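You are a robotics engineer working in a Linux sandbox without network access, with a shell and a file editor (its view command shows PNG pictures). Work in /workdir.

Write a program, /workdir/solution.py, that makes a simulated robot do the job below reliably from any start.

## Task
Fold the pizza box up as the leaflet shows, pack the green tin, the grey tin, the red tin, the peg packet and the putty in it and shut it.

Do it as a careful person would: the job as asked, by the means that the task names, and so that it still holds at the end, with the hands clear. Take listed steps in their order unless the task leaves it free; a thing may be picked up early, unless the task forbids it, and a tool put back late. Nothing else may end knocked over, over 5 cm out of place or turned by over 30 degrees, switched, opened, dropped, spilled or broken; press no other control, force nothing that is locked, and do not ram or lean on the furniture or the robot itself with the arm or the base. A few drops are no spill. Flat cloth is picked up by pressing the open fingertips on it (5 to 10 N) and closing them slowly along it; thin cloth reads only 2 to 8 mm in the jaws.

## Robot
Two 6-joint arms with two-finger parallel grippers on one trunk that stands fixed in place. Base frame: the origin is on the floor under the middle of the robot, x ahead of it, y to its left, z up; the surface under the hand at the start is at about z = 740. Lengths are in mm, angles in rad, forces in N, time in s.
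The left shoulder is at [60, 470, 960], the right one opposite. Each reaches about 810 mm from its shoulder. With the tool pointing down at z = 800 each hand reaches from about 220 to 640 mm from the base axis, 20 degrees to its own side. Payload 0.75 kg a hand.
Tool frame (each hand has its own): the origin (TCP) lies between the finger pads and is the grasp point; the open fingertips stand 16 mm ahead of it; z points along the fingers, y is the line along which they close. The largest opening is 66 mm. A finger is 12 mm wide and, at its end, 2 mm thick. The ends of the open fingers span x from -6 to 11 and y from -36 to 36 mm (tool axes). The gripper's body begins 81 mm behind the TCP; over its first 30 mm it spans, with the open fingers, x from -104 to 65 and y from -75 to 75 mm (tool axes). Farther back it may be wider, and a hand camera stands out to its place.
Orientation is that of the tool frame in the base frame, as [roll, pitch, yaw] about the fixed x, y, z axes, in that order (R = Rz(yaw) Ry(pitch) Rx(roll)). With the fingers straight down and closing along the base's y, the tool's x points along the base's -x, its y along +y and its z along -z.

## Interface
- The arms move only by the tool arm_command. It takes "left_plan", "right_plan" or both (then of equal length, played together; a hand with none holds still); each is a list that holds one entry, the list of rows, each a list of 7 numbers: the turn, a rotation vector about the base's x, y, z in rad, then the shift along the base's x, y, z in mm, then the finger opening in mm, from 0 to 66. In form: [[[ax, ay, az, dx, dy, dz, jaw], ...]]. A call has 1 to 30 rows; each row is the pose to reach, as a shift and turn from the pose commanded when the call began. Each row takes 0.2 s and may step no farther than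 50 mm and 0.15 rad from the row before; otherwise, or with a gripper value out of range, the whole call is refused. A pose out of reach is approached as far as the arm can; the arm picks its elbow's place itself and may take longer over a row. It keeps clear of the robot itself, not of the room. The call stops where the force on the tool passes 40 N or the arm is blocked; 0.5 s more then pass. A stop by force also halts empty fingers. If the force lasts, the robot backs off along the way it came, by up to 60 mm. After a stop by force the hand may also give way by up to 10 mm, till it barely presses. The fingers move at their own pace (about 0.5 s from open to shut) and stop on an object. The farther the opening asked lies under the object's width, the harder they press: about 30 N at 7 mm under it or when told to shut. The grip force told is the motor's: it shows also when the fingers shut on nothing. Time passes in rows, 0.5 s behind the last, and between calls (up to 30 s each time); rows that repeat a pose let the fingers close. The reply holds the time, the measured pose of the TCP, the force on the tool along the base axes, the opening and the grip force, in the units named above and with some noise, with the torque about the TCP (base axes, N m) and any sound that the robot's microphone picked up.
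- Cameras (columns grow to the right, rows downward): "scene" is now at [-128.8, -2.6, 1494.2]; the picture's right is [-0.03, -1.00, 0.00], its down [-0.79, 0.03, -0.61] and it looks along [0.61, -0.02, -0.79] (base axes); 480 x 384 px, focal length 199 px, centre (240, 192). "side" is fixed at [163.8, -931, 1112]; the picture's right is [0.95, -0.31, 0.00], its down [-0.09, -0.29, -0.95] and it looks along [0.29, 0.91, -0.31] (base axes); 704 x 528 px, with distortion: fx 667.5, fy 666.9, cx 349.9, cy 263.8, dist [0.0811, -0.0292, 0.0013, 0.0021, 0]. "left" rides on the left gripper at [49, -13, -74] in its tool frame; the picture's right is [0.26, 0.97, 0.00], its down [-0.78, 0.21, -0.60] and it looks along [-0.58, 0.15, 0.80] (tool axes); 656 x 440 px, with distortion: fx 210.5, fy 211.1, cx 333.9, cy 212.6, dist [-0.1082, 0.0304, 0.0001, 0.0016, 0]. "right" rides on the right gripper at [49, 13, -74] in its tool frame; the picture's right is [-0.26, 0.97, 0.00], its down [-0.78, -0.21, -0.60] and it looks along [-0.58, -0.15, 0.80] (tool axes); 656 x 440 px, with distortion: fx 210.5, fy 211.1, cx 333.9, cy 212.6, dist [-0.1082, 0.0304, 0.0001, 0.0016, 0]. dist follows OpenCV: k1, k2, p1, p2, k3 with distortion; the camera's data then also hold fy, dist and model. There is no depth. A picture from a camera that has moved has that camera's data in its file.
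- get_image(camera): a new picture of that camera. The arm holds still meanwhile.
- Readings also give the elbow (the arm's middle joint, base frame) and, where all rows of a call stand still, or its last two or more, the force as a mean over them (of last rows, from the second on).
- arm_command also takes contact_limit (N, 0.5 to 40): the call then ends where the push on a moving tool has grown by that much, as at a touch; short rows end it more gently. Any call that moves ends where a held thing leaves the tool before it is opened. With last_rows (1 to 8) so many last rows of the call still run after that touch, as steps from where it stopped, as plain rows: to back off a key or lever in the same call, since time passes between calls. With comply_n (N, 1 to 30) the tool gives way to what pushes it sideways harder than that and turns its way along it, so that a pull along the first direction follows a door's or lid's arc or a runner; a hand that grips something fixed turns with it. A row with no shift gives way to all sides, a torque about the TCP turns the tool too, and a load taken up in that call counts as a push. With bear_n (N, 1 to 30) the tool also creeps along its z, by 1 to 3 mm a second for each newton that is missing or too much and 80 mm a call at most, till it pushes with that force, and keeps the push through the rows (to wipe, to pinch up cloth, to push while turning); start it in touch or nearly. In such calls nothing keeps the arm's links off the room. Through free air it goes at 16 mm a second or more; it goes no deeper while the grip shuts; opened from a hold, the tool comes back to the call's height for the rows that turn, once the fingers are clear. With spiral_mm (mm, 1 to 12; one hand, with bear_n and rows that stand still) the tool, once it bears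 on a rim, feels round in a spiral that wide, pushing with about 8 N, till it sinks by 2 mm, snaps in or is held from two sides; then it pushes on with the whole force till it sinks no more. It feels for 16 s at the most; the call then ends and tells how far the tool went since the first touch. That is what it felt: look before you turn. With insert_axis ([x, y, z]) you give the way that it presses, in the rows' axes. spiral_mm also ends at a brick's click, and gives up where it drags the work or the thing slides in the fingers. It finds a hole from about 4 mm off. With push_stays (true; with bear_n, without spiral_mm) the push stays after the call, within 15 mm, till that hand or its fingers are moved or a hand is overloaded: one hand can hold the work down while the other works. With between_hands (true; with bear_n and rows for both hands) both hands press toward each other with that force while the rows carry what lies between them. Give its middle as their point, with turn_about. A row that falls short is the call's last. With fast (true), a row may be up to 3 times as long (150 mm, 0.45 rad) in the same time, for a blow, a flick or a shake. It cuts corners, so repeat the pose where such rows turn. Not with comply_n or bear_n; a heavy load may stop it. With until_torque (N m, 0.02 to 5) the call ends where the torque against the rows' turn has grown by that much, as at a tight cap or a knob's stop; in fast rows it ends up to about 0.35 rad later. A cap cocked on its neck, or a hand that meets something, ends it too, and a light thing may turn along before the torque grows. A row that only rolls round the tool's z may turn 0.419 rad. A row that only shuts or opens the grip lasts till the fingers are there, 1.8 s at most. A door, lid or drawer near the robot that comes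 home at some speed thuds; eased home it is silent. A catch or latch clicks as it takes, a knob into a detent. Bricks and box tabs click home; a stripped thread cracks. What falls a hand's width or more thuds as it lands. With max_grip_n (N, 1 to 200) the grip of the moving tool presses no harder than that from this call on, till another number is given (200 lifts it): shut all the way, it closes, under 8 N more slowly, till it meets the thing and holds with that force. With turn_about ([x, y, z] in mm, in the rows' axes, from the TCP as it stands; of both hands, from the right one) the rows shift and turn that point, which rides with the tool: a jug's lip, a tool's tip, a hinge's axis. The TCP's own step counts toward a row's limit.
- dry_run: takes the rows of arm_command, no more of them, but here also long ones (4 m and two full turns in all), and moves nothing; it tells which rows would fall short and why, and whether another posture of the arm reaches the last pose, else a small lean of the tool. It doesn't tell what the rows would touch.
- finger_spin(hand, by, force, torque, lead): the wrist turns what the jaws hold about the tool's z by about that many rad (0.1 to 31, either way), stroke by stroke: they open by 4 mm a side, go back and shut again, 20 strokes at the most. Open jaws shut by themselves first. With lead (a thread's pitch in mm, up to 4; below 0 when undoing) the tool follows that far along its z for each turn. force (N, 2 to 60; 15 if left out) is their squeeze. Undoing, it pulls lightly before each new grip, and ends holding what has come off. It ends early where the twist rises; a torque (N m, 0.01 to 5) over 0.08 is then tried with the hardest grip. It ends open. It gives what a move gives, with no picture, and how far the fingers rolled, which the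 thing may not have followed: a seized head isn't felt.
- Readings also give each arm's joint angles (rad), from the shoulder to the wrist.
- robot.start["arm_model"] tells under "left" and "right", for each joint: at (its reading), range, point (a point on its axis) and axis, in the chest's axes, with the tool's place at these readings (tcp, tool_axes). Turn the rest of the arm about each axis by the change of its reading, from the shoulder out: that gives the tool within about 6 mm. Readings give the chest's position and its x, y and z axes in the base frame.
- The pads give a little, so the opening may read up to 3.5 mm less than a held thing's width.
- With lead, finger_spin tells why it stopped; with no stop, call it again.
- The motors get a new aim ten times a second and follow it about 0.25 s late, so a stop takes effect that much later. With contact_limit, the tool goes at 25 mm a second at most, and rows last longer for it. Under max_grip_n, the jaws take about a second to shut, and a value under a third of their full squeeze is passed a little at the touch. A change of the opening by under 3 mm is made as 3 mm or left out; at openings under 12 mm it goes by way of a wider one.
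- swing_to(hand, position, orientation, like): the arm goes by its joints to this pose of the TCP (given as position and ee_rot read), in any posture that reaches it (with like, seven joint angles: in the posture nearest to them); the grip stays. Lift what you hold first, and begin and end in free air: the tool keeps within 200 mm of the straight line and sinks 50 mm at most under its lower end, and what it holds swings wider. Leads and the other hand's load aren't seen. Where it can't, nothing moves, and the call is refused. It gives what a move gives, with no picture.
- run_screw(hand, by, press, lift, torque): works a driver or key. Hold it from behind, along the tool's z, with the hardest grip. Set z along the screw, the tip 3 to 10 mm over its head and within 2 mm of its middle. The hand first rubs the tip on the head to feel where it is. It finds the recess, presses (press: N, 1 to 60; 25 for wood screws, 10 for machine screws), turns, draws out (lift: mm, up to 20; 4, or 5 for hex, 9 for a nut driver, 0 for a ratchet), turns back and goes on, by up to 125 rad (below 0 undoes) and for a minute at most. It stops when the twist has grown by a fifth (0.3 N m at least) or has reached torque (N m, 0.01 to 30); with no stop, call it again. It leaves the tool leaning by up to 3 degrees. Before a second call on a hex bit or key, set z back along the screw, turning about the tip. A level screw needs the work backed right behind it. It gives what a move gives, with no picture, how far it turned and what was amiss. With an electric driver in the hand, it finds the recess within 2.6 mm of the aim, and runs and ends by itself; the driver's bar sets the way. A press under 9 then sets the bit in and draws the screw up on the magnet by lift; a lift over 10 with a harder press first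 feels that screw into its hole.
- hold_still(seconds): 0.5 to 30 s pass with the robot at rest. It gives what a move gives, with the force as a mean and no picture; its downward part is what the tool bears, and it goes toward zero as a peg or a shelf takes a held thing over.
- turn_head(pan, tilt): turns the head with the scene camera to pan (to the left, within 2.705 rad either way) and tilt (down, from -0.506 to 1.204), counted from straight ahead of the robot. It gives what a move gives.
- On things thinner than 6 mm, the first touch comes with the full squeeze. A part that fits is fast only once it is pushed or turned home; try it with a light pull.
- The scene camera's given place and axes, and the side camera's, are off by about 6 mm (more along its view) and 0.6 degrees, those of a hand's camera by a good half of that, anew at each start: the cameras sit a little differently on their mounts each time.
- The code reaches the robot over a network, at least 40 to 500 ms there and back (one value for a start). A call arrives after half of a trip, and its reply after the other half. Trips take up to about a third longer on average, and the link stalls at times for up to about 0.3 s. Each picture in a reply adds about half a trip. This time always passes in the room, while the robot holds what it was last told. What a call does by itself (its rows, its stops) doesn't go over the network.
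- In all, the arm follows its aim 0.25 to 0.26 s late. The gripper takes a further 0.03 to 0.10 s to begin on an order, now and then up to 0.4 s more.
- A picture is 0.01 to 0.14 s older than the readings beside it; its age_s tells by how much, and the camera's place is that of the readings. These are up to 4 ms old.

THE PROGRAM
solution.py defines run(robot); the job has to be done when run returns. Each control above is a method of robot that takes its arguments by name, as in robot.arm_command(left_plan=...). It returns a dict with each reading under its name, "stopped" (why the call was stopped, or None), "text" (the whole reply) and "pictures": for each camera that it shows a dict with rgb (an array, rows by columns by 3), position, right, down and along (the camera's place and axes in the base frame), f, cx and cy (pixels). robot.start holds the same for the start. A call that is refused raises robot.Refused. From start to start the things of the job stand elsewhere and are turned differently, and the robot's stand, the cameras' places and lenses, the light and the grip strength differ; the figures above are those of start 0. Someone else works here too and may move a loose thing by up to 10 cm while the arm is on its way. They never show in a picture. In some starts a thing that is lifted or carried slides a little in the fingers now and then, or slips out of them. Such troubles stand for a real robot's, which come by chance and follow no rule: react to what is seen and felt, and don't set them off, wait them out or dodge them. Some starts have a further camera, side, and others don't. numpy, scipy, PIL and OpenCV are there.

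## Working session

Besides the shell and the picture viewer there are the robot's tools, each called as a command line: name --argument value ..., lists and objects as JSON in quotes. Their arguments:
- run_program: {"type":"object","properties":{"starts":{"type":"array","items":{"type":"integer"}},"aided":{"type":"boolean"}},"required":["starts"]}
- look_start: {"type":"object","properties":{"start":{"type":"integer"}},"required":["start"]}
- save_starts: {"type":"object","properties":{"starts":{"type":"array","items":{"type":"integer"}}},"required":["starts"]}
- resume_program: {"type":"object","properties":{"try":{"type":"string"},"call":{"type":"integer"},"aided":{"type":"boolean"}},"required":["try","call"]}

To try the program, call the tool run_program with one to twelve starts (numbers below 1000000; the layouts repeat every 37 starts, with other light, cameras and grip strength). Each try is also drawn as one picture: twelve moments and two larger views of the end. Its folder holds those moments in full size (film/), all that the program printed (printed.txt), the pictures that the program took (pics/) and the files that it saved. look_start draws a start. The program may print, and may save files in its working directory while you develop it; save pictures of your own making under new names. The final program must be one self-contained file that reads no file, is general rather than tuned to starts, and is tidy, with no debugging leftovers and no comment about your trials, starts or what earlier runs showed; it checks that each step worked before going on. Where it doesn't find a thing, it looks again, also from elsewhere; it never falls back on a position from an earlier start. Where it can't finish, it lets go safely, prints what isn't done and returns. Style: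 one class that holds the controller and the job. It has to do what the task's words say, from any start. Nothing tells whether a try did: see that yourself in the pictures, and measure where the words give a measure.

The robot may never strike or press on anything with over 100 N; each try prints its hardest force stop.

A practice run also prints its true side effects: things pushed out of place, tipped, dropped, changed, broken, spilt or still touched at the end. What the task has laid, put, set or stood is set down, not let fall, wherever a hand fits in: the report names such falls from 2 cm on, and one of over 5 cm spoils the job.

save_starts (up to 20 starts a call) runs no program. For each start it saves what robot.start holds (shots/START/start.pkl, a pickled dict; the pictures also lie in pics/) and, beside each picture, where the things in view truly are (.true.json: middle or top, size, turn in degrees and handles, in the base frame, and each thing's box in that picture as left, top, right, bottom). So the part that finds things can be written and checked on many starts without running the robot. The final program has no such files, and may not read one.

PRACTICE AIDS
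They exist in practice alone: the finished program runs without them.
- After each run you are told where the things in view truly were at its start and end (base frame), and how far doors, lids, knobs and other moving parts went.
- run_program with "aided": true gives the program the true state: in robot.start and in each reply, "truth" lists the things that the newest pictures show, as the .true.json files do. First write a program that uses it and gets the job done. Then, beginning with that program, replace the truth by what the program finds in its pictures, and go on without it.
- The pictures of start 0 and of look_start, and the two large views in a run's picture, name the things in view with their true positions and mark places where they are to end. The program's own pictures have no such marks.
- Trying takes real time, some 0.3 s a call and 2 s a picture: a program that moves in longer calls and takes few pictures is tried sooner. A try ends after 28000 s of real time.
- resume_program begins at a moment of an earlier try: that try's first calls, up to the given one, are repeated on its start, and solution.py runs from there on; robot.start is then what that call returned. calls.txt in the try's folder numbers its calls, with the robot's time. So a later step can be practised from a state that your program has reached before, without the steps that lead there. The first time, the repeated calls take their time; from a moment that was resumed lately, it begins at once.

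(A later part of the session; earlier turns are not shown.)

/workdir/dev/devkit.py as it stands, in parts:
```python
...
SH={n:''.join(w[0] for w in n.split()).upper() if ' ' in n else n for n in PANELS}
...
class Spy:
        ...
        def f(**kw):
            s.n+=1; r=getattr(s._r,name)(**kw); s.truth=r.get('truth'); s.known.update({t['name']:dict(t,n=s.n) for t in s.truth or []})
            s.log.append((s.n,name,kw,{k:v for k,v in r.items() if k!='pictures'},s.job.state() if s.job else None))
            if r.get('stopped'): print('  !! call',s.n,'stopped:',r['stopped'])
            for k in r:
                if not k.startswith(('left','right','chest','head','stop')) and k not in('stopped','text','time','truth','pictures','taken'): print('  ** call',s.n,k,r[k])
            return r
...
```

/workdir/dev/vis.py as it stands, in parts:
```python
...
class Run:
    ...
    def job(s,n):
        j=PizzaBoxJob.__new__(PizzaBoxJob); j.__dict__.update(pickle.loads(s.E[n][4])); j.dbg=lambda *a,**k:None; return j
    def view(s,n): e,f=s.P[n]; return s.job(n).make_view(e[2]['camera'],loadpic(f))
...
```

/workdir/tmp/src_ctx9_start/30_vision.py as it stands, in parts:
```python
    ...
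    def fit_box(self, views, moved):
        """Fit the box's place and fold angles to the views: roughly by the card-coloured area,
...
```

```bash
cd /workdir && sed -n 325,395p src/10_head.py; cat dev/devkit.py | head -120; cat dev/stub.py
```

```text
    x, y = local[..., 0] / depth, local[..., 1] / depth
    k1, k2, p1, p2, k3 = view.dist
    r2 = x * x + y * y
    gain = 1 + r2 * (k1 + r2 * (k2 + r2 * k3))
    column = (x * gain + 2 * p1 * x * y + p2 * (r2 + 2 * x * x)) * view.lens[0, 0] + view.lens[0, 2]
    row = (y * gain + p1 * (r2 + 2 * y * y) + 2 * p2 * x * y) * view.lens[1, 1] + view.lens[1, 2]
    height, width = view.tan.shape
    seen = ahead & (column > 3) & (column < width - 4) & (row > 3) & (row < height - 4)
    return np.stack([column, row], axis=-1), seen


def sample(image, pixels):
    return map_coordinates(image, [pixels[..., 1], pixels[..., 0]], order=1, mode="nearest")


def plan_grid(low, high, cell, height=0.0):
    """A grid of points at a height above the table."""
    x, y = np.meshgrid(*(np.arange(a, b, cell) for a, b in zip(low, high)), indexing="ij")
    return np.stack([x, y, np.full(x.shape, TABLE_Z + height)], axis=-1)


def covered(votes, grid, polygons):
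    """The sum of the votes on a grid that lie within any of the polygons."""
    mask, cell = np.zeros(votes.shape, np.uint8), grid[1, 0, 0] - grid[0, 0, 0]
    for polygon in polygons:
        corners = (polygon - grid[0, 0, :2])[:, ::-1] * 16 / cell
        cv2.fillPoly(mask, [np.round(corners).astype(np.int32)], 1, shift=4)
    return float((votes * mask).sum())


def shades(colour):
    """Lightness, red over green and blue over green, as logarithms against the table nearby."""
    red, green, blue = np.moveaxis(np.log(colour + 10), 2, 0)
    logs = np.dstack([(red + green + blue) / 3, red - green, blue - green])
    least = colour.min(2)
    white = np.median(logs[least >= np.percentile(least, 92)], axis=0)
    plain = (np.abs(logs - white) < (0.45, 0.08, 0.1)).all(2)[..., None] + np.float32(1e-4)
    sums = np.dstack([(logs - white) * (plain > 1), plain])[::8, ::8]
    sums = cv2.resize(cv2.GaussianBlur(sums, (0, 0), 7), least.shape[::-1])
    return logs - white - sums[..., :3] / (sums[..., 3:] + 0.02)


def likeness(view, name):
    """For each pixel, from 0 to 1, whether it has the colour of the thing."""
    thing = THINGS[name]
    along, across = (view.shade[..., 1:] @ axis for axis in (thing.hue, thing.hue[::-1] * (1, -1)))
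    depth = (along - thing.apex) * sin(thing.opening) - np.abs(across) * cos(thing.opening)
    return np.clip(0.5 + depth / 0.03, 0, 1)


def ring_mean(plan, cell, inner, outer, weight=np.ones_like):
    """For each cell of a plan the mean over a ring round it, weighted according to the bearing."""
    count = int(outer / cell) + 1
    x, y = np.mgrid[-count:count + 1, -count:count + 1] * cell
    ring = np.clip(0.5 + np.minimum(np.hypot(x, y) - inner, outer - np.hypot(x, y)) / cell, 0, 1)
    return cv2.filter2D(plan.astype(np.float32), -1, ring * weight(np.arctan2(y, x)) / ring.sum())


def roundness(plan, cell, inner, outer):
    """For each cell of a plan, up to 1, how clearly an edge runs all round it between these radii."""
    dx, dy = np.gradient(plan, cell)
    power = dx * dx + dy * dy + 0.02 ** 2
    parts = (((dx * dx - dy * dy) / power, np.cos), (2 * dx * dy / power, np.sin))
    sectors = [sum(ring_mean(part, cell, inner, outer, lambda a: 6 * wave(2 * a) * (a // (np.pi / 3) % 6 == k))
                   for part, wave in parts) for k in range(6)]
    return (np.mean(sectors, axis=0) + np.min(sectors, axis=0)) / 2


def image_normals(view, camera, points, normals, tangents):
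    """Pixels of points on an edge, the edge's outward normals there, and which are in view."""
    pixels, seen = project(view, camera, points)
"""dev harness: builds the program from src/, adds logging + checkpoints."""
import glob, pickle, os, time, json, sys, traceback
SRC=''.join(open(f).read() for f in sorted(glob.glob('/workdir/src/*.py')))
for _q in filter(None,os.environ.get('SUB','').split(';;')): _a,_b=_q.split('=>'); assert _a in SRC; SRC=SRC.replace(_a,_b)
_p=f'/tmp/built_{os.getpid()}.py'; open(_p,'w').write(SRC)
exec(compile(SRC,_p,'exec'))
np.set_printoptions(suppress=True,linewidth=200,precision=1)
TN={'front wall':'front','wall top':'top','inner wall':'inner','back wall':'back','lid':'lid','lid flap':'flap'}
for a,b in(('left','far'),('right','near')):
    TN.update({a+' side':b+' side',a+' front ear':b+' front ear',a+' back ear':b+' back ear',a+' lid wing':b+' wing'})
SH={n:''.join(w[0] for w in n.split()).upper() if ' ' in n else n for n in PANELS}
def tangles(truth): return {TN[t['name'][10:]]:t['now'] for t in truth or [] if t['name'][10:] in TN and 'now' in t}
def tstr(truth):
    b=[t for t in truth or [] if t['name']=='pizza box']
    s='box %.0f %.0f %.0f y%.0f t%s '%(*b[0]['centre'],(b[0]['yaw'])%360-180,b[0]['tilt']) if b else ''
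    return s+' '.join('%s=%.*f'%(SH[n],abs(a)<10,a) for n,a in sorted(tangles(truth).items()) if abs(a)>=.3)
class Spy:
    def __init__(s,robot,n=0): s._r=robot; s.Refused=robot.Refused; s.start=robot.start; s.n=n; s.log=[]; s.truth=robot.start.get('truth'); s.job=None; s.fits=[]; s.known={t['name']:dict(t,n=n) for t in s.truth or []}
    def __getattr__(s,name):
        def f(**kw):
            s.n+=1; r=getattr(s._r,name)(**kw); s.truth=r.get('truth'); s.known.update({t['name']:dict(t,n=s.n) for t in s.truth or []})
            s.log.append((s.n,name,kw,{k:v for k,v in r.items() if k!='pictures'},s.job.state() if s.job else None))
            if r.get('stopped'): print('  !! call',s.n,'stopped:',r['stopped'])
            for k in r:
                if not k.startswith(('left','right','chest','head','stop')) and k not in('stopped','text','time','truth','pictures','taken'): print('  ** call',s.n,k,r[k])
            return r
        return f
class Dev(PizzaBoxJob):
    def __init__(s,robot):
        s.t0=time.time()
        if robot.start['time']>0.01:
            path=open('/workdir/dev/resume.txt').read().strip(); d=pickle.load(open(path,'rb'))
            s.robot=Spy(robot,d.pop('_n')); s.__dict__.update(d); s.reply=robot.start if 'left_position' in robot.start else d['reply']; s.resumed=True
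        else: super().__init__(Spy(robot)); s.resumed=False
        s.robot.job=s
        for a in s.arms.values(): a.__dict__.setdefault('most_push',30)
        s.__dict__.setdefault('goal',WORK_PLACE)
    def state(s): return pickle.dumps(dict({k:v for k,v in s.__dict__.items() if k not in('robot','t0','reply')},_n=s.robot.n,reply={k:v for k,v in s.reply.items() if k!='pictures'}))
    def check(s,name):
        s.reply=s.robot.hold_still(seconds=.5); open(f'ck_{name}.pkl','wb').write(s.state()); print('CHECKPOINT',name,'call',s.robot.n,'t',s.reply['time'],'real',round(time.time()-s.t0))
    def err(s,h): return s.box()[:3,:3].T@(s.tip(h)[:3,3]-s.aim(h)[:3,3])
    def say(s,tag,*hands,pics=()):
        for c in pics: s.look(c)
        print(f'[{s.robot.n}] {tag}',*[f"{h[0].upper()} {apply(inverse(s.box()),s.tip(h)[:3,3])} e{s.err(h)} g{s.reply[h+'_finger_gap']:.0f} f{np.round(s.reply[h+'_wrist_force']).astype(int)}" for h in hands],'|',*s.changed())
    dbg=say
    def changed(s):
        old=s.__dict__.setdefault('_old',{}); T=s.robot.truth; new={SH[n]:'%.*f'%(int(.5<abs(a)<5),a+.001) for n,a in tangles(T).items()}; new.update(box=tstr([t for t in T or [] if t['name']=='pizza box'])[4:-1])
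        out=[f'{k}={v}' for k,v in sorted(new.items()) if v and old.get(k,'0').lstrip('-')!=v.lstrip('-')]; old.update(new); return out
    def true_place(s):
        b=[t for t in s.robot.truth or [] if t['name']=='pizza box']
        return np.array([b[0]['centre'][0]+5,b[0]['centre'][1]-.7,s.true_yaw(b[0])]) if b else s.place
    def true_yaw(s,b):
        P={t['name'][10:]:np.array(t['pivot'][:2]) for t in s.robot.truth if 'pivot' in t}
        if 'front wall' in P and 'back wall' in P: d=P['front wall']-P['back wall']; return (np.arctan2(-d[0],d[1])+np.radians(b['yaw']%360-180))/2
        return np.radians(b['yaw']%360-180)
    def locate(s):
        if hasattr(s,'dry'): return
        s.place=s.true_place(); s.angles.update(tangles(s.robot.truth))
    def bm(s,speed=150,**paths): return s.move({h:p if isinstance(p,list) else [p] for h,p in paths.items()},speed)
def harness(robot,fn):
    j=Dev(robot); so=sys.stdout; sys.stdout=open('out.txt','w',buffering=1)
    open('built.py','w').write(SRC)
    try: fn(j)
    except Exception: traceback.print_exc(file=sys.stdout)
    finally: pickle.dump(j.robot.log,open('log.pkl','wb')); pickle.dump(j.robot.fits,open('fits.pkl','wb')); print('real',round(time.time()-j.t0)); sys.stdout=so
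def loadpic(path):
    p=json.load(open(path[:-4]+'.json')); p['rgb']=cv2.imread(path)[:,:,::-1].copy(); return p


# ---- v2 harness: whole job with truth comparison
def _true_place(s):
    T=s.robot.known; b=T['pizza box']; yaw=np.radians(b['yaw']%360-180)
    return np.array([*b['centre'][:2],yaw])
def _tomine(s,p):
    F=s.__dict__.get('_fix',np.eye(4))@on_table(p); return np.array([F[0,3],F[1,3],np.arctan2(F[1,0],F[0,0])])
def _calibrate(s,views):
    r=PizzaBoxJob.calibrate(s,views)
    if s.robot.known: s._fix=s.box()@inverse(on_table(_true_place(s))); print('frame offset',(s.place-_true_place(s))*(1,1,57.3))
    return r
def _fit_box(s,views,moved):
    if not s.robot.known: 
        q=PizzaBoxJob.fit_box(s,views,moved); print(f'[{s.robot.n}] fit {q:.2f}',s.place*(1,1,57.3),' '.join('%s=%.0f'%(SH[n],a) for n,a in s.angles.items() if a)); return q
    before=(s.place.copy(),dict(s.angles)); q=PizzaBoxJob.fit_box(s,views,moved)
    tp=_tomine(s,_true_place(s)); ta=tangles(list(s.robot.known.values())); fresh=tangles([t for t in s.robot.known.values() if t['n']>=s.robot.n-2])
    s.robot.fits.append(dict(n=s.robot.n,before=before,moved=moved,place=tp,angles=ta,fresh=fresh,errors=pickle.loads(pickle.dumps(s.errors))))
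    e=(s.place-tp)*(1,1,57.3); bad={n:a for n,a in fresh.items() if abs(a-s.angles[n])>2.5}
    print(f'[{s.robot.n}] fit {q:.2f}',s.place*(1,1,57.3),'err',e,' '.join('%s=%.0f(%.0f)'%(SH[n],s.angles[n],a) for n,a in fresh.items() if n in bad or n in moved))
    if CHEAT:
        if np.abs(e).max()>3: s.place=tp; print('  CHEAT place')
        s.angles.update({n:a for n,a in bad.items() if abs(a-s.angles[n])>4}); q=1
    return q
CHEAT=False
Dev.calibrate=_calibrate; Dev.fit_box=_fit_box; del Dev.locate
def _dbg(s,tag,*hands,pics=(),thing=None):
    if thing in s.robot.known:
        t=s.robot.known[thing]; p=_tomine(s,[*t['centre'][:2],np.radians(t['yaw'])]); e=(s.things[thing]-p)*(1,1,57.3); e[2]=0 if THINGS[thing].round else (e[2]+90)%180-90
        tag+=f" err {e} z {t['centre'][2]:.0f} tilt {t['tilt']}"
    s.say(tag,*hands,pics=pics)
Dev.dbg=_dbg
def job(j,first=0,last=99,tries=2,cheat=False):
    global CHEAT; CHEAT=cheat
    for k,(title,step) in enumerate(j.steps()):
        if first<=k<=last:
            print('== STEP',k,title)
            if not j.attempt(title,step,tries):
                print('FAILED',k,title); j.say('end',pics=['scene']); return
            j.check(str(k))
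    print('FINISHED')
import sys
open('/workdir/solution.py','w').write("import sys; sys.path.insert(0,'/workdir/dev')\nfrom devkit import *\ndef exp(j):\n"+''.join('    '+l for l in sys.stdin)+"def run(robot): harness(robot,exp)\n")
```

```bash
cd /workdir && cp -r src tmp/src_ctx10_start && cat dev/dry2.py && cat dev/ed.py && cat s o py && ls start0 start0/pics && python3 -m pyflakes --version; python3 -m pycodestyle --version; python3 -m black --version
```

```text
"""dry2.py layouts [first last] [dx,dy,ddeg]: whole job on a fake robot; reach and clearance warnings"""
import sys; sys.path.insert(0,'/workdir/dev')
from devkit import *
import devkit,io,contextlib
from scipy.spatial import cKDTree
src=open('/workdir/dev/dry.py').read(); exec(src[src.index('def cloud'):src.index('def note')])
first,last=(int(sys.argv[2]),int(sys.argv[3])) if len(sys.argv)>3 else (0,99)
if len(sys.argv)>4: WORK_PLACE+=np.array(eval(sys.argv[4]))*(1,1,np.pi/180)
HB=float(os.environ.get('HB',12)); V=os.environ.get('V',''); PACK_PLACE[:2]=eval(os.environ.get('PP','PACK_PLACE[:2]'))
class Fake:
    class Refused(Exception): pass
    def __init__(s,k): s.start=pickle.load(open(f'/workdir/shots/{k}/start.pkl','rb')); s.t=0; s.n=0
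    def rep(s):
        r=dict(s.start); s.n+=1; r['heard']=os.environ.get('HEARD','click click'); r['stopped']=None
        for h in HANDS:
            T=j.chain(h,j.arms[h].joints)[0]@pose(None,-TIP); r[h+'_position']=T[:3,3]; r[h+'_ee_rot']=Rotation.from_matrix(T[:3,:3]).as_euler('xyz'); r[h+'_finger_gap']=max(j.arms[h].jaw,j.width)
        return r
    def arm_command(s,**k):
        s.t+=.5+.2*max(len(v[0]) for n,v in k.items() if n.endswith('plan'))
        for n,v in k.items():
            if n.endswith('plan'):
                p=np.vstack([np.zeros(7),v[0]]); R=Rotation.from_rotvec(p[:,:3]); a=(R[1:]*R[:-1].inv()).magnitude().max(); d=np.linalg.norm(np.diff(p[:,3:6],axis=0),axis=1).max()
                if a>.15 or d>50: print('ROW TOO LONG',j.title,n,a,d)
        return s.rep()
    def hold_still(s,seconds): s.t+=seconds; return s.rep()
    def swing_to(s,**k): return s.rep()
class J(PizzaBoxJob):
    width=2; pics=0
    def dbg(s,tag,*a,**k):
        if tag.startswith('plan') and 'p' in V: print('   ',tag)
    def make_view(s,*a): pass
    def look(s,n): s.pics+=1
    def find_blank(s,v): s.place=s.true.copy(); return 1
    def calibrate(s,v): return [1]
    def fit_box(s,v,m):
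        if np.hypot(*(s.place-s.goal)[:2])<20: s.place=s.goal.copy()
        return 1
    def spot(s,n,*a): return s.world[n],1
    def glance(s,h,n,p): s.things[n]=s.world[n]=p; return True
    def plan_carry(s,n,t): p=super().plan_carry(n,t); s.width=p.width-1; return p
    def carry(s,*a): super().carry(*a); s.width=2
    def note(s,k,v,lim,txt):
        k=(s.title,)+k
        if v<lim and v<s.worst.get(k,(1e9,))[0]: s.worst[k]=(v,txt)
    def play(s,rows,**o):
        n=max(map(len,rows.values()))
        for i in sorted({*range(0,n,2),n-1}) if n and first<=s.k else ():
            B={h:body(h,rows[h][i].pose,rows[h][i].jaw) if h in rows else body(h) for h in HANDS}
            for h in rows:
                T=rows[h][i].pose; P,t=B[h]; at=apply(inverse(s.box()),T[:3,3]).round()
                s.note((h,'slack'),s.slack(h,T),-.03,f'{s.joints_for(h,T).round(2)} {at}')
                z=np.where(t>0,P[:,2]-740,99); s.note((h,'table'),z.min(),10,f'{NM[t[z.argmin()]]} {at}')
                d=np.hypot(np.maximum(P[:,0]-STAND_X,0),np.maximum(np.abs(P[:,2]-STAND_Z+8)-8,0)); s.note((h,'stand'),d.min(),8,f'{NM[t[d.argmin()]]} {at}')
                d=np.where(P[:,2]<1050,max(615,T[0,3]+25)+.45*(P[:,2]-740)-P[:,0],99); s.note((h,'leaflet'),d.min(),5,f'{NM[t[d.argmin()]]} {at}')
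                Q=apply(inverse(s.box()),P[t>0])
                for name,F in panel_frames(s.angles).items() if 'b' in V else ():
                    L=apply(inverse(F),Q); d=np.where(within(PANELS[name].outline,L),np.abs(L[:,2]-1.4),99); s.note((h,name),d.min(),4,f'{NM[t[t>0][d.argmin()]]} {at}')
            d,k=cKDTree(B['left'][0]).query(B['right'][0],distance_upper_bound=HB); m=d.argmin()
            if d[m]<HB: s.note(('both','hands'),d[m],HB,f"L {NM[B['left'][1][k[m]]]} R {NM[B['right'][1][m]]} {[apply(inverse(s.box()),rows[h][i].pose[:3,3]).round().tolist() for h in rows]}")
        return super().play(rows,**o)
for L in eval(sys.argv[1]):
    t0=time.time(); f=Fake(L); j=J(f); T={t['name']:t for g in glob.glob(f'/workdir/shots/{L}/pics/*.true.json') for t in json.load(open(g))['things']}
    b=T['pizza box']; j.true=np.array([*b['centre'][:2],np.radians(b['yaw']%360-180)]); j.worst={}
    j.world={n:np.array([*T[n]['centre'][:2],np.radians(T[n]['yaw'])*(not THINGS[n].round)]) for n in THINGS}
    for j.k,(j.title,step) in enumerate(j.steps()[:last+1]):
        try: step()
        except Setback as e: print('SETBACK',L,j.title,e)
    print('layout',L,'calls',f.n,'time',round(f.t),'pics',j.pics,'cpu',round(time.time()-t0))
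    for k,v in j.worst.items(): print('  ',*k,'%.2f'%v[0],v[1])
def sub(p,*pairs):
    import glob; p=glob.glob('/workdir/src/'+p+'*')[0] if '/' not in p else p
    s=open(p).read()
    for a,b in pairs:
        if isinstance(a,tuple): i=s.index(a[0]); k=s.index(a[1],i) if a[1] else len(s); s=s[:i]+b+s[k:]; continue
        assert a in s,a
        s=s.replace(a,b)
    open(p,'w').write(s)
#!/bin/bash
/workdir/o $1 | grep -E "^==.*runs|Trouble|FAILED|FINISHED|Error|^real|CHEAT|!!" | cut -c1-150
#!/bin/bash
n=${1:-$(ls /workdir/runs | tail -1 | cut -d_ -f1)}
for d in /workdir/runs/${n}*; do echo "== $d"; cat $d/out.txt; done
#!/bin/bash
cd /workdir; rm -f tmp/a.png; PYTHONPATH=$PYTHONPATH:/workdir/dev exec python3 "$@"
start0:
pics

start0/pics:
000_left.json
000_left.png
000_right.json
000_right.png
000_scene.json
000_scene.png
000_side.json
000_side.png
python3.13: No module named pyflakes
python3.13: No module named pycodestyle
python3.13: No module named black
```

```bash
cd /workdir && grep -h " fit " runs/064_start*/out.txt runs/071_start*/out.txt | awk '{print $3}' | sort -n | uniq -c | tr '\n' ' '; echo; grep -h -B1 -A3 "fit 0.7[0-8]" runs/071_start8/out.txt | head -40
```

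```text
      1 0.66       1 0.69      13 0.71       2 0.72      15 0.73      14 0.74       9 0.76      17 0.77      14 0.78       1 0.79       6 0.80       4 0.81       4 0.82       9 0.83       7 0.84       1 0.85      10 0.86      19 0.87       7 0.88       6 0.89       8 0.90      30 0.91      18 0.92      18 0.93      11 0.94      15 0.95       9 0.96      19 0.97       1 0.98 
```

```bash
cd /workdir && grep -H -E " fit 0\.(6|7)" runs/064_start*/out.txt runs/071_start*/out.txt | cut -c1-150 | head -100; grep -E "STEP| fit " runs/064_start37/out.txt | cut -c1-120
```

```text
runs/064_start17/out.txt:[129] fit 0.78 [385.6  -8.9  -2.7] err [ 0.4  1.1 -0. ] NFE=0(-10) FFE=0(-10) NS=87(86)
runs/064_start17/out.txt:[129] fit 0.74 [385.6  -8.9  -2.7] err [ 0.5  1.1 -0. ] NFE=0(-10) FFE=0(-10) NS=-37(86)
runs/064_start17/out.txt:[129] fit 0.74 [385.6  -8.9  -2.7] err [ 0.4  1.1 -0. ] NFE=0(-10) FFE=0(-10) NS=-38(86)
runs/064_start17/out.txt:[129] fit 0.78 [385.6  -8.9  -2.7] err [ 0.4  1.1 -0. ] NFE=0(-10) FFE=0(-10) NS=87(86)
runs/064_start17/out.txt:[129] fit 0.74 [385.6  -8.9  -2.7] err [ 0.5  1.1 -0. ] NFE=0(-10) FFE=0(-10) NS=-37(86)
runs/064_start17/out.txt:[129] fit 0.74 [385.6  -8.9  -2.7] err [ 0.4  1.1 -0. ] NFE=0(-10) FFE=0(-10) NS=-37(86)
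runs/064_start17/out.txt:[129] fit 0.78 [385.6  -8.9  -2.7] err [ 0.4  1.1 -0. ] NFE=0(-10) FFE=0(-10) NS=87(86)
runs/064_start17/out.txt:[129] fit 0.74 [385.6  -8.9  -2.7] err [ 0.4  1.1 -0. ] NFE=0(-10) FFE=0(-10) NS=-37(86)
runs/064_start17/out.txt:[129] fit 0.74 [385.6  -8.9  -2.7] err [ 0.4  1.1 -0. ] NFE=0(-10) FFE=0(-10) NS=-38(86)
runs/064_start17/out.txt:[129] fit 0.66 [380.1  -7.8  -1.5] err [-5.1  2.1  1.2] FS=82(86) NFE=0(-10) FFE=0(-10) NS=93(86)
runs/064_start17/out.txt:[129] fit 0.78 [385.6  -8.9  -2.7] err [0.4 1.1 0. ] NFE=0(-10) FFE=0(-10) NS=87(86)
runs/064_start17/out.txt:[129] fit 0.74 [385.6  -8.9  -2.7] err [ 0.4  1.1 -0. ] NFE=0(-10) FFE=0(-10) NS=-38(86)
runs/064_start17/out.txt:[129] fit 0.74 [385.6  -8.9  -2.7] err [ 0.5  1.1 -0. ] NFE=0(-10) FFE=0(-10) NS=-36(86)
runs/064_start17/out.txt:[129] fit 0.74 [385.6  -8.9  -2.7] err [ 0.5  1.1 -0. ] NFE=0(-10) FFE=0(-10) NS=-36(86)
runs/064_start17/out.txt:[129] fit 0.74 [385.6  -8.9  -2.7] err [ 0.4  1.1 -0. ] NFE=0(-10) FFE=0(-10) NS=-37(86)
runs/064_start17/out.txt:[129] fit 0.78 [385.5  -8.9  -2.7] err [ 0.4  1.1 -0. ] NFE=0(-10) FFE=0(-10) NS=87(86)
runs/064_start17/out.txt:[129] fit 0.78 [385.6  -8.9  -2.7] err [ 0.4  1.1 -0. ] NFE=0(-10) FFE=0(-10) NS=87(86)
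runs/064_start17/out.txt:[129] fit 0.74 [385.6  -8.9  -2.7] err [ 0.4  1.1 -0. ] NFE=0(-10) FFE=0(-10) NS=-37(86)
runs/064_start17/out.txt:[129] fit 0.74 [385.6  -8.9  -2.7] err [ 0.5  1.1 -0. ] NFE=0(-10) FFE=0(-10) NS=-36(86)
runs/064_start17/out.txt:[129] fit 0.74 [385.6  -8.9  -2.7] err [ 0.5  1.1 -0. ] NFE=0(-10) FFE=0(-10) NS=-37(86)
runs/064_start17/out.txt:[129] fit 0.74 [385.6  -8.9  -2.7] err [ 0.5  1.1 -0. ] NFE=0(-10) FFE=0(-10) NS=-38(86)
runs/064_start37/out.txt:[157] fit 0.77 [396.8 -10.4  -0. ] err [0.3 0.6 0.5] FFE=0(-9) NFE=0(-6) NS=86(85)
runs/064_start37/out.txt:[157] fit 0.77 [396.9 -10.4  -0. ] err [0.3 0.6 0.5] FFE=0(-9) NFE=0(-6) NS=86(85)
runs/064_start37/out.txt:[157] fit 0.77 [396.9 -10.4  -0. ] err [0.3 0.6 0.5] FFE=0(-9) NFE=0(-6) NS=86(85)
runs/064_start37/out.txt:[157] fit 0.77 [396.9 -10.4  -0. ] err [0.3 0.6 0.5] FFE=0(-9) NFE=0(-6) NS=86(85)
runs/064_start37/out.txt:[157] fit 0.77 [396.9 -10.4  -0. ] err [0.3 0.6 0.5] FFE=0(-9) NFE=0(-6) NS=86(85)
runs/064_start37/out.txt:[157] fit 0.77 [396.9 -10.4  -0. ] err [0.3 0.6 0.5] FFE=0(-9) NFE=0(-6) NS=86(85)
runs/064_start37/out.txt:[157] fit 0.77 [396.8 -10.4  -0. ] err [0.3 0.6 0.5] FFE=0(-9) NFE=0(-6) NS=86(85)
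runs/064_start37/out.txt:[157] fit 0.77 [396.9 -10.4  -0. ] err [0.3 0.6 0.5] FFE=0(-9) NFE=0(-6) NS=86(85)
runs/064_start37/out.txt:[157] fit 0.73 [396.9 -10.4  -0. ] err [0.3 0.6 0.5] FFE=0(-9) NFE=0(-6) NS=-37(85)
runs/064_start37/out.txt:[157] fit 0.77 [396.8 -10.4  -0. ] err [0.3 0.6 0.5] FFE=0(-9) NFE=0(-6) NS=86(85)
runs/064_start37/out.txt:[157] fit 0.77 [396.9 -10.4  -0. ] err [0.3 0.6 0.5] FFE=0(-9) NFE=0(-6) NS=86(85)
runs/064_start37/out.txt:[157] fit 0.73 [396.9 -10.4  -0. ] err [0.3 0.6 0.5] FFE=0(-9) NFE=0(-6) NS=-37(85)
runs/064_start37/out.txt:[157] fit 0.73 [396.9 -10.4  -0. ] err [0.4 0.6 0.5] FFE=0(-9) NFE=0(-6) NS=-36(85)
runs/064_start37/out.txt:[157] fit 0.73 [396.9 -10.4  -0. ] err [0.4 0.6 0.5] FFE=0(-9) NFE=0(-6) NS=-37(85)
runs/064_start37/out.txt:[157] fit 0.77 [396.9 -10.4  -0. ] err [0.3 0.6 0.5] FFE=0(-9) NFE=0(-6) NS=86(85)
runs/064_start37/out.txt:[157] fit 0.77 [396.8 -10.4  -0. ] err [0.3 0.6 0.5] FFE=0(-9) NFE=0(-6) NS=86(85)
runs/064_start37/out.txt:[157] fit 0.77 [396.8 -10.4  -0. ] err [0.3 0.6 0.5] FFE=0(-9) NFE=0(-6) NS=86(85)
runs/064_start37/out.txt:[157] fit 0.73 [396.9 -10.4  -0. ] err [0.3 0.6 0.5] FFE=0(-9) NFE=0(-6) NS=-37(85)
runs/064_start37/out.txt:[157] fit 0.77 [396.9 -10.4  -0. ] err [0.3 0.6 0.5] FFE=0(-9) NFE=0(-6) NS=86(85)
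runs/064_start37/out.txt:[157] fit 0.77 [396.9 -10.4  -0. ] err [0.3 0.6 0.5] FFE=0(-9) NFE=0(-6) NS=86(85)
runs/064_start37/out.txt:[157] fit 0.77 [396.9 -10.4  -0. ] err [0.3 0.6 0.5] FFE=0(-9) NFE=0(-6) NS=86(85)
runs/064_start48/out.txt:[129] fit 0.78 [394.1  -8.6  -2.1] err [ 1.  -0.1  0.4] FFE=0(-12) NFE=0(-8) NS=87(85)
runs/064_start48/out.txt:[203] fit 0.69 [394.5 -10.1  -0.2] err [ 0.4 15.4  0.3] inner=100(63) top=80(50) FFE=99(88) front=84(52) NFE=95(88)
runs/064_start53/out.txt:[150] fit 0.76 [391.3 -12.4   2.3] err [-0.3  0.4 -0.1] NS=87(86) FFE=0(-11) NFE=0(-9)
runs/064_start53/out.txt:[150] fit 0.71 [391.4 -12.4   2.3] err [-0.2  0.4 -0.1] NS=-33(86) FFE=0(-11) NFE=0(-9)
runs/064_start53/out.txt:[150] fit 0.71 [391.4 -12.4   2.3] err [-0.3  0.4 -0.1] NS=-33(86) FFE=0(-11) NFE=0(-9)
runs/064_start53/out.txt:[150] fit 0.76 [391.3 -12.4   2.3] err [-0.3  0.5 -0.1] NS=87(86) FFE=0(-11) NFE=0(-9)
runs/064_start53/out.txt:[150] fit 0.71 [391.4 -12.4   2.3] err [-0.2  0.4 -0.1] NS=-33(86) FFE=0(-11) NFE=0(-9)
runs/064_start53/out.txt:[150] fit 0.71 [391.4 -12.4   2.3] err [-0.3  0.4 -0.1] NS=-33(86) FFE=0(-11) NFE=0(-9)
runs/064_start53/out.txt:[150] fit 0.76 [391.3 -12.4   2.3] err [-0.3  0.4 -0.1] NS=87(86) FFE=0(-11) NFE=0(-9)
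runs/064_start53/out.txt:[150] fit 0.71 [391.4 -12.4   2.3] err [-0.2  0.4 -0.1] NS=-33(86) FFE=0(-11) NFE=0(-9)
runs/064_start53/out.txt:[150] fit 0.76 [391.3 -12.4   2.3] err [-0.3  0.4 -0.1] NS=87(86) FFE=0(-11) NFE=0(-9)
runs/064_start53/out.txt:[150] fit 0.76 [391.2 -12.4   2.3] err [-0.4  0.5 -0.1] NS=87(86) FFE=0(-11) NFE=0(-9)
runs/064_start53/out.txt:[150] fit 0.76 [391.3 -12.4   2.3] err [-0.3  0.4 -0.1] NS=87(86) FFE=0(-11) NFE=0(-9)
runs/064_start53/out.txt:[150] fit 0.71 [391.3 -12.4   2.3] err [-0.3  0.5 -0.1] NS=-50(86) FFE=0(-11) NFE=0(-9)
runs/064_start53/out.txt:[150] fit 0.71 [391.4 -12.4   2.3] err [-0.2  0.4 -0.1] NS=-32(86) FFE=0(-11) NFE=0(-9)
runs/064_start53/out.txt:[150] fit 0.71 [391.4 -12.4   2.3] err [-0.2  0.4 -0.1] NS=-33(86) FFE=0(-11) NFE=0(-9)
runs/064_start53/out.txt:[150] fit 0.71 [391.4 -12.4   2.3] err [-0.2  0.4 -0.1] NS=-33(86) FFE=0(-11) NFE=0(-9)
runs/064_start53/out.txt:[150] fit 0.76 [391.3 -12.4   2.3] err [-0.3  0.4 -0.1] NS=87(86) FFE=0(-11) NFE=0(-9)
runs/064_start53/out.txt:[150] fit 0.76 [391.3 -12.4   2.3] err [-0.3  0.4 -0.1] NS=87(86) FFE=0(-11) NFE=0(-9)
runs/064_start53/out.txt:[150] fit 0.71 [391.3 -12.4   2.3] err [-0.3  0.4 -0.1] NS=-33(86) FFE=0(-11) NFE=0(-9)
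runs/064_start53/out.txt:[150] fit 0.71 [391.4 -12.4   2.3] err [-0.2  0.4 -0.1] NS=-32(86) FFE=0(-11) NFE=0(-9)
runs/064_start53/out.txt:[150] fit 0.71 [391.4 -12.4   2.3] err [-0.2  0.4 -0.1] NS=-33(86) FFE=0(-11) NFE=0(-9)
runs/064_start53/out.txt:[150] fit 0.71 [391.4 -12.4   2.3] err [-0.2  0.4 -0.1] NS=-33(86) FFE=0(-11) NFE=0(-9)
runs/071_start14/out.txt:[137] fit 0.79 [393.2  -4.1  -2.5] err [0.2 0.4 0.6] NS=88(86) NFE=0(-11) FFE=0(-10)
runs/071_start48/out.txt:[131] fit 0.78 [398.   -9.4  -1.3] err [-0.   0.2  0.2] FFE=0(-13) NFE=0(-8) NS=87(86)
runs/071_start48/out.txt:[131] fit 0.73 [398.1  -9.4  -1.3] err [0.  0.1 0.1] FFE=0(-13) NFE=0(-8) NS=-41(86)
runs/071_start48/out.txt:[131] fit 0.73 [398.1  -9.4  -1.3] err [0.  0.1 0.1] FFE=0(-13) NFE=0(-8) NS=-41(86)
runs/071_start48/out.txt:[131] fit 0.78 [398.   -9.4  -1.3] err [-0.   0.2  0.2] FFE=0(-13) NFE=0(-8) NS=87(86)
runs/071_start48/out.txt:[131] fit 0.73 [398.1  -9.4  -1.3] err [0.  0.2 0.1] FFE=0(-13) NFE=0(-8) NS=-41(86)
runs/071_start48/out.txt:[131] fit 0.78 [398.   -9.4  -1.3] err [-0.   0.2  0.2] FFE=0(-13) NFE=0(-8) NS=87(86)
runs/071_start48/out.txt:[131] fit 0.78 [398.   -9.4  -1.3] err [-0.   0.2  0.2] FFE=0(-13) NFE=0(-8) NS=87(86)
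runs/071_start48/out.txt:[131] fit 0.73 [398.1  -9.5  -1.3] err [0.1 0.1 0.1] FFE=0(-13) NFE=0(-8) NS=-41(86)
runs/071_start48/out.txt:[131] fit 0.73 [398.1  -9.4  -1.3] err [0.  0.1 0.1] FFE=0(-13) NFE=0(-8) NS=-41(86)
runs/071_start48/out.txt:[131] fit 0.76 [397.7  -9.2  -1.2] err [-0.4  0.4  0.2] FFE=0(-13) NFE=0(-8) NS=87(86)
runs/071_start48/out.txt:[131] fit 0.77 [398.   -9.4  -1.3] err [-0.1  0.2  0.2] FFE=0(-13) NFE=0(-8) NS=87(86)
runs/071_start48/out.txt:[131] fit 0.73 [398.1  -9.4  -1.3] err [0.  0.1 0.1] FFE=0(-13) NFE=0(-8) NS=-41(86)
runs/071_start48/out.txt:[131] fit 0.72 [398.1  -9.4  -1.3] err [0.1 0.1 0.1] FFE=0(-13) NFE=0(-8) NS=-41(86)
runs/071_start48/out.txt:[131] fit 0.78 [398.   -9.4  -1.3] err [-0.   0.2  0.2] FFE=0(-13) NFE=0(-8) NS=87(86)
runs/071_start48/out.txt:[131] fit 0.78 [398.1  -9.4  -1.3] err [0.  0.2 0.2] FFE=0(-13) NFE=0(-8) NS=87(86)
runs/071_start48/out.txt:[131] fit 0.78 [398.   -9.4  -1.3] err [-0.1  0.2  0.2] FFE=0(-13) NFE=0(-8) NS=87(86)
runs/071_start48/out.txt:[131] fit 0.73 [398.1  -9.4  -1.3] err [0.  0.1 0.1] FFE=0(-13) NFE=0(-8) NS=-41(86)
runs/071_start48/out.txt:[131] fit 0.73 [398.1  -9.4  -1.3] err [0.  0.1 0.1] FFE=0(-13) NFE=0(-8) NS=-41(86)
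runs/071_start48/out.txt:[131] fit 0.72 [398.2  -9.4  -1.3] err [0.1 0.1 0.1] FFE=0(-13) NFE=0(-8) NS=-41(86)
runs/071_start48/out.txt:[131] fit 0.73 [398.1  -9.4  -1.3] err [0.1 0.1 0.1] FFE=0(-13) NFE=0(-8) NS=-41(86)
runs/071_start48/out.txt:[131] fit 0.73 [398.1  -9.4  -1.3] err [0.1 0.1 0.1] FFE=0(-13) NFE=0(-8) NS=-41(86)
== STEP 0 finding the blank
== STEP 1 laying the blank out
[60] fit 0.95 [352.3 -57.6   7.6] err [0.1 0.  0. ] 
[66] fit 0.96 [374.1 -27.8   5.5] err [0.7 1.  1. ] 
[72] fit 0.95 [387.5 -17.8   2.5] err [0.  1.1 0. ] 
[78] fit 0.95 [391.  -14.5   1.5] err [0.5 0.5 1. ] 
== STEP 2 the far side
[96] fit 0.93 [386.7 -13.8   0.1] err [0.2 1.1 0.6] 
[110] fit 0.91 [381.1 -11.8  -2.3] err [0.6 1.  0.2] 
[124] fit 0.83 [380.7 -11.3  -3.4] err [0.2 0.5 0. ] FFE=0(-9) FS=87(86)
== STEP 3 the near side
[137] fit 0.83 [378.3 -10.8  -3.4] err [0.8 1.1 0.1] FFE=0(-9)
[143] fit 0.83 [394.6 -11.9  -1.1] err [0.1 1.1 0.4] FFE=0(-9)
[157] fit 0.77 [396.8 -10.4  -0. ] err [0.3 0.6 0.5] FFE=0(-9) NFE=0(-6) NS=86(85)
[157] fit 0.77 [396.9 -10.4  -0. ] err [0.3 0.6 0.5] FFE=0(-9) NFE=0(-6) NS=86(85)
[157] fit 0.77 [396.9 -10.4  -0. ] err [0.3 0.6 0.5] FFE=0(-9) NFE=0(-6) NS=86(85)
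[157] fit 0.77 [396.9 -10.4  -0. ] err [0.3 0.6 0.5] FFE=0(-9) NFE=0(-6) NS=86(85)
[157] fit 0.77 [396.9 -10.4  -0. ] err [0.3 0.6 0.5] FFE=0(-9) NFE=0(-6) NS=86(85)
[157] fit 0.77 [396.9 -10.4  -0. ] err [0.3 0.6 0.5] FFE=0(-9) NFE=0(-6) NS=86(85)
[157] fit 0.77 [396.8 -10.4  -0. ] err [0.3 0.6 0.5] FFE=0(-9) NFE=0(-6) NS=86(85)
[157] fit 0.77 [396.9 -10.4  -0. ] err [0.3 0.6 0.5] FFE=0(-9) NFE=0(-6) NS=86(85)
[157] fit 0.73 [396.9 -10.4  -0. ] err [0.3 0.6 0.5] FFE=0(-9) NFE=0(-6) NS=-37(85)
[157] fit 0.77 [396.8 -10.4  -0. ] err [0.3 0.6 0.5] FFE=0(-9) NFE=0(-6) NS=86(85)
[157] fit 0.77 [396.9 -10.4  -0. ] err [0.3 0.6 0.5] FFE=0(-9) NFE=0(-6) NS=86(85)
[157] fit 0.73 [396.9 -10.4  -0. ] err [0.3 0.6 0.5] FFE=0(-9) NFE=0(-6) NS=-37(85)
[157] fit 0.73 [396.9 -10.4  -0. ] err [0.4 0.6 0.5] FFE=0(-9) NFE=0(-6) NS=-36(85)
[157] fit 0.73 [396.9 -10.4  -0. ] err [0.4 0.6 0.5] FFE=0(-9) NFE=0(-6) NS=-37(85)
[157] fit 0.77 [396.9 -10.4  -0. ] err [0.3 0.6 0.5] FFE=0(-9) NFE=0(-6) NS=86(85)
[157] fit 0.77 [396.8 -10.4  -0. ] err [0.3 0.6 0.5] FFE=0(-9) NFE=0(-6) NS=86(85)
[157] fit 0.77 [396.8 -10.4  -0. ] err [0.3 0.6 0.5] FFE=0(-9) NFE=0(-6) NS=86(85)
[157] fit 0.73 [396.9 -10.4  -0. ] err [0.3 0.6 0.5] FFE=0(-9) NFE=0(-6) NS=-37(85)
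[157] fit 0.77 [396.9 -10.4  -0. ] err [0.3 0.6 0.5] FFE=0(-9) NFE=0(-6) NS=86(85)
[157] fit 0.77 [396.9 -10.4  -0. ] err [0.3 0.6 0.5] FFE=0(-9) NFE=0(-6) NS=86(85)
[157] fit 0.77 [396.9 -10.4  -0. ] err [0.3 0.6 0.5] FFE=0(-9) NFE=0(-6) NS=86(85)
== STEP 4 the far front ear
[169] fit 0.84 [396.5 -11.2  -0.1] err [-0.1  0.8  0.3] FFE=94(89) NFE=0(-6)
== STEP 5 the near front ear
[182] fit 0.89 [396.5 -11.3  -0.2] err [-0.1  0.7  0.3] FFE=94(89) NFE=96(88)
== STEP 6 the front wall
[210] fit 0.91 [397.1 -14.3  -0.8] err [ 0.6 -1.3  0.7] top=80(76) front=93(90) inner=100(103) FFE=94(90) NFE=96(90)
== STEP 7 locking the front wall
== STEP 8 the far back ear
[236] fit 0.94 [399.5 -15.9  -0.9] err [-0.1 -0.9  0.6] top=90(87) front=93(90) FFE=94(90) NFE=96(90)
== STEP 9 the near back ear
[252] fit 0.94 [400.2 -18.   -0.4] err [ 0.7 -1.   0.1] top=90(86) front=94(90) inner=90(93) FFE=94(90) NFE=96(90)
== STEP 10 the back wall
[278] fit 0.84 [400.8 -14.6   0.1] err [ 0.3 -0.5  0.6] lid=-3(-1) top=90(85) front=94(90) inner=90(94) FFE=94(90) NFE=9
== STEP 11 the far wing
[294] fit 0.90 [400.4 -15.   -0.3] err [ 0.9 -0.9  0.1] top=90(85) front=94(90) inner=90(94) FFE=94(90) FW=91(89) NFE=96
== STEP 12 the near wing
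[309] fit 0.92 [399.  -12.9  -0.3] err [ 0.5 -0.9  0.2] top=90(85) front=94(90) inner=90(94) NW=92(90) FFE=94(90) FW=92(
== STEP 13 the flap
[323] fit 0.93 [398.9 -12.6  -0.3] err [ 0.3 -0.5  0.2] top=90(85) front=93(90) inner=90(94) FFE=94(90) FW=92(89) NFE=96
== STEP 14 packing the green tin
[332] fit 0.92 [347.6 -12.5   0.3] err [ 0.1 -1.9  0.8] top=90(85) front=94(90) inner=90(95) FFE=94(90) NFE=96(90) flap=
== STEP 15 packing the grey tin
== STEP 16 packing the red tin
== STEP 17 packing the peg packet
== STEP 18 packing the putty
== STEP 19 shutting the lid
[399] fit 0.92 [347.9 -12.4   0.3] err [ 0.4 -1.8  0.8] top=90(85) front=94(90) inner=90(95) NW=93(90) FFE=94(90) NFE=96
[420] fit 0.93 [348.6  -7.8   0.7] err [ 1.  -1.2  1.1] lid=90(93) top=90(85) front=94(90) inner=90(94) FFE=94(90) NFE=9
```

```bash
cd /workdir && cat dev/vis.py | head -60; grep -h -o -E "(F|N)BE=-[0-9.]+" runs/064_start*/out.txt | sort | uniq -c | sort -rn | head
```

```text
"""helpers to reload views + job state from a run"""
import sys; sys.path.insert(0,'/workdir/dev')
from devkit import *
import devkit
class Run:
    def __init__(s,pat):
        s.d=sorted(glob.glob(f'/workdir/runs/{pat}'))[0]; s.L=pickle.load(open(s.d+'/log.pkl','rb')); s.name=s.d.split('/')[-1]
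        P=[e for e in s.L if e[1]=='get_image']; fs=sorted(glob.glob(s.d+'/pics/*.png'),key=lambda f:int(os.path.basename(f).split('_')[0]))[-len(P):]
        s.P={e[0]:(e,f) for e,f in zip(P,fs)}; s.E={e[0]:e for e in s.L}
    def job(s,n):
        j=PizzaBoxJob.__new__(PizzaBoxJob); j.__dict__.update(pickle.loads(s.E[n][4])); j.dbg=lambda *a,**k:None; return j
    def view(s,n): e,f=s.P[n]; return s.job(n).make_view(e[2]['camera'],loadpic(f))
    def truth(s,n):
        K={}
        for e in s.L:
            if e[0]<=n: K.update({t['name']:t for t in e[3].get('truth') or []})
        return K
    def thing(s,n,name,j=None):
        t=s.truth(n)[name]; return devkit._tomine(j or s.job(n),[*t['centre'][:2],np.radians(t['yaw'])])
def sheet(ims,cols,W=1500):
    w=W//cols; ims=[cv2.resize(np.uint8(np.clip(i,0,255)),(w,w*ims[0].shape[0]//ims[0].shape[1]),interpolation=cv2.INTER_AREA) for i in ims]
    while len(ims)%cols: ims.append(ims[0]*0)
    cv2.imwrite('/workdir/tmp/a.png',np.vstack([np.hstack(ims[i:i+cols]) for i in range(0,len(ims),cols)])[:,:,::-1])
      6 NBE=-15
      5 FBE=-15
      4 NBE=-8
      4 NBE=-21
      3 NBE=-9
      3 NBE=-14
      3 FBE=-14
      3 FBE=-12
      2 NBE=-7
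      2 NBE=-20
```

```bash
cd /workdir && ./py - <<'E'
from vis import *
for pat,n in (('064_start53',150),('064_start37',157),('064_start37',124),('064_start37',169),('064_start37',182),('064_start17',129),('071_start48',131)):
    R=Run(pat); F=[f for f in pickle.load(open(R.d+'/fits.pkl','rb')) if f['n']==n][0]
    views=[R.view(n-1),R.view(n)]
    for mode in (0,1):
        j=R.job(n); j.place=F['before'][0].copy(); j.angles=dict(F['before'][1])
        if mode:
            for side in ('far','near'):
                if j.angles[side+' side']>50:
                    for e in ('front','back'):
                        if j.angles[f'{side} {e} ear']==0: j.angles[f'{side} {e} ear']=-11
        q=j.fit_box(views,F['moved'])
        print(pat,n,mode,round(q,2),(j.place-F['place'])*(1,1,57.3),{SH[k]:(round(v),round(F['angles'].get(k,0))) for k,v in j.angles.items() if v})
E
```

```text
064_start53 150 0 0.76 [-0.3  0.4 -0.1] {'FS': (88, 86), 'NS': (87, 86)}
064_start53 150 1 0.92 [-0.3  0.3 -0.1] {'FS': (88, 86), 'FFE': (-12, -11), 'FBE': (-12, -11), 'NS': (87, 86), 'NFE': (-11, -9), 'NBE': (-11, -9)}
064_start37 157 0 0.77 [0.3 0.6 0.5] {'FS': (86, 85), 'NS': (86, 85)}
064_start37 157 1 0.91 [0.4 0.5 0.5] {'FS': (87, 85), 'FFE': (-11, -9), 'FBE': (-10, -9), 'NS': (86, 85), 'NFE': (-8, -6), 'NBE': (-11, -6)}
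064_start37 124 0 0.83 [0.2 0.5 0. ] {'FS': (87, 86)}
064_start37 124 1 0.92 [0.2 0.5 0. ] {'FS': (87, 86), 'FFE': (-11, -9), 'FBE': (-10, -9)}
064_start37 169 0 0.84 [-0.1  0.8  0.3] {'FS': (87, 86), 'FFE': (94, 89), 'NS': (86, 85)}
064_start37 169 1 0.92 [0.1 0.7 0.3] {'FS': (88, 86), 'FFE': (93, 89), 'FBE': (-11, -9), 'NS': (87, 85), 'NFE': (-8, -6), 'NBE': (-11, -6)}
064_start37 182 0 0.89 [-0.1  0.7  0.3] {'FS': (87, 86), 'FFE': (94, 89), 'NS': (87, 85), 'NFE': (96, 88)}
064_start37 182 1 0.91 [-0.   0.8  0.3] {'FS': (88, 86), 'FFE': (94, 89), 'FBE': (-10, -9), 'NS': (87, 85), 'NFE': (96, 88), 'NBE': (-11, -6)}
064_start17 129 0 0.78 [ 0.4  1.1 -0. ] {'FS': (87, 86), 'NS': (87, 86)}
064_start17 129 1 0.91 [ 0.5  0.9 -0. ] {'FS': (87, 86), 'FFE': (-11, -10), 'FBE': (-10, -10), 'NS': (87, 86), 'NFE': (-11, -10), 'NBE': (-11, -10)}
071_start48 131 0 0.78 [-0.   0.2  0.2] {'FS': (89, 87), 'NS': (87, 86)}
071_start48 131 1 0.94 [ 0.1 -0.1  0.1] {'FS': (89, 87), 'FFE': (-14, -13), 'FBE': (-13, -13), 'NS': (87, 86), 'NFE': (-10, -8), 'NBE': (-11, -8)}
```

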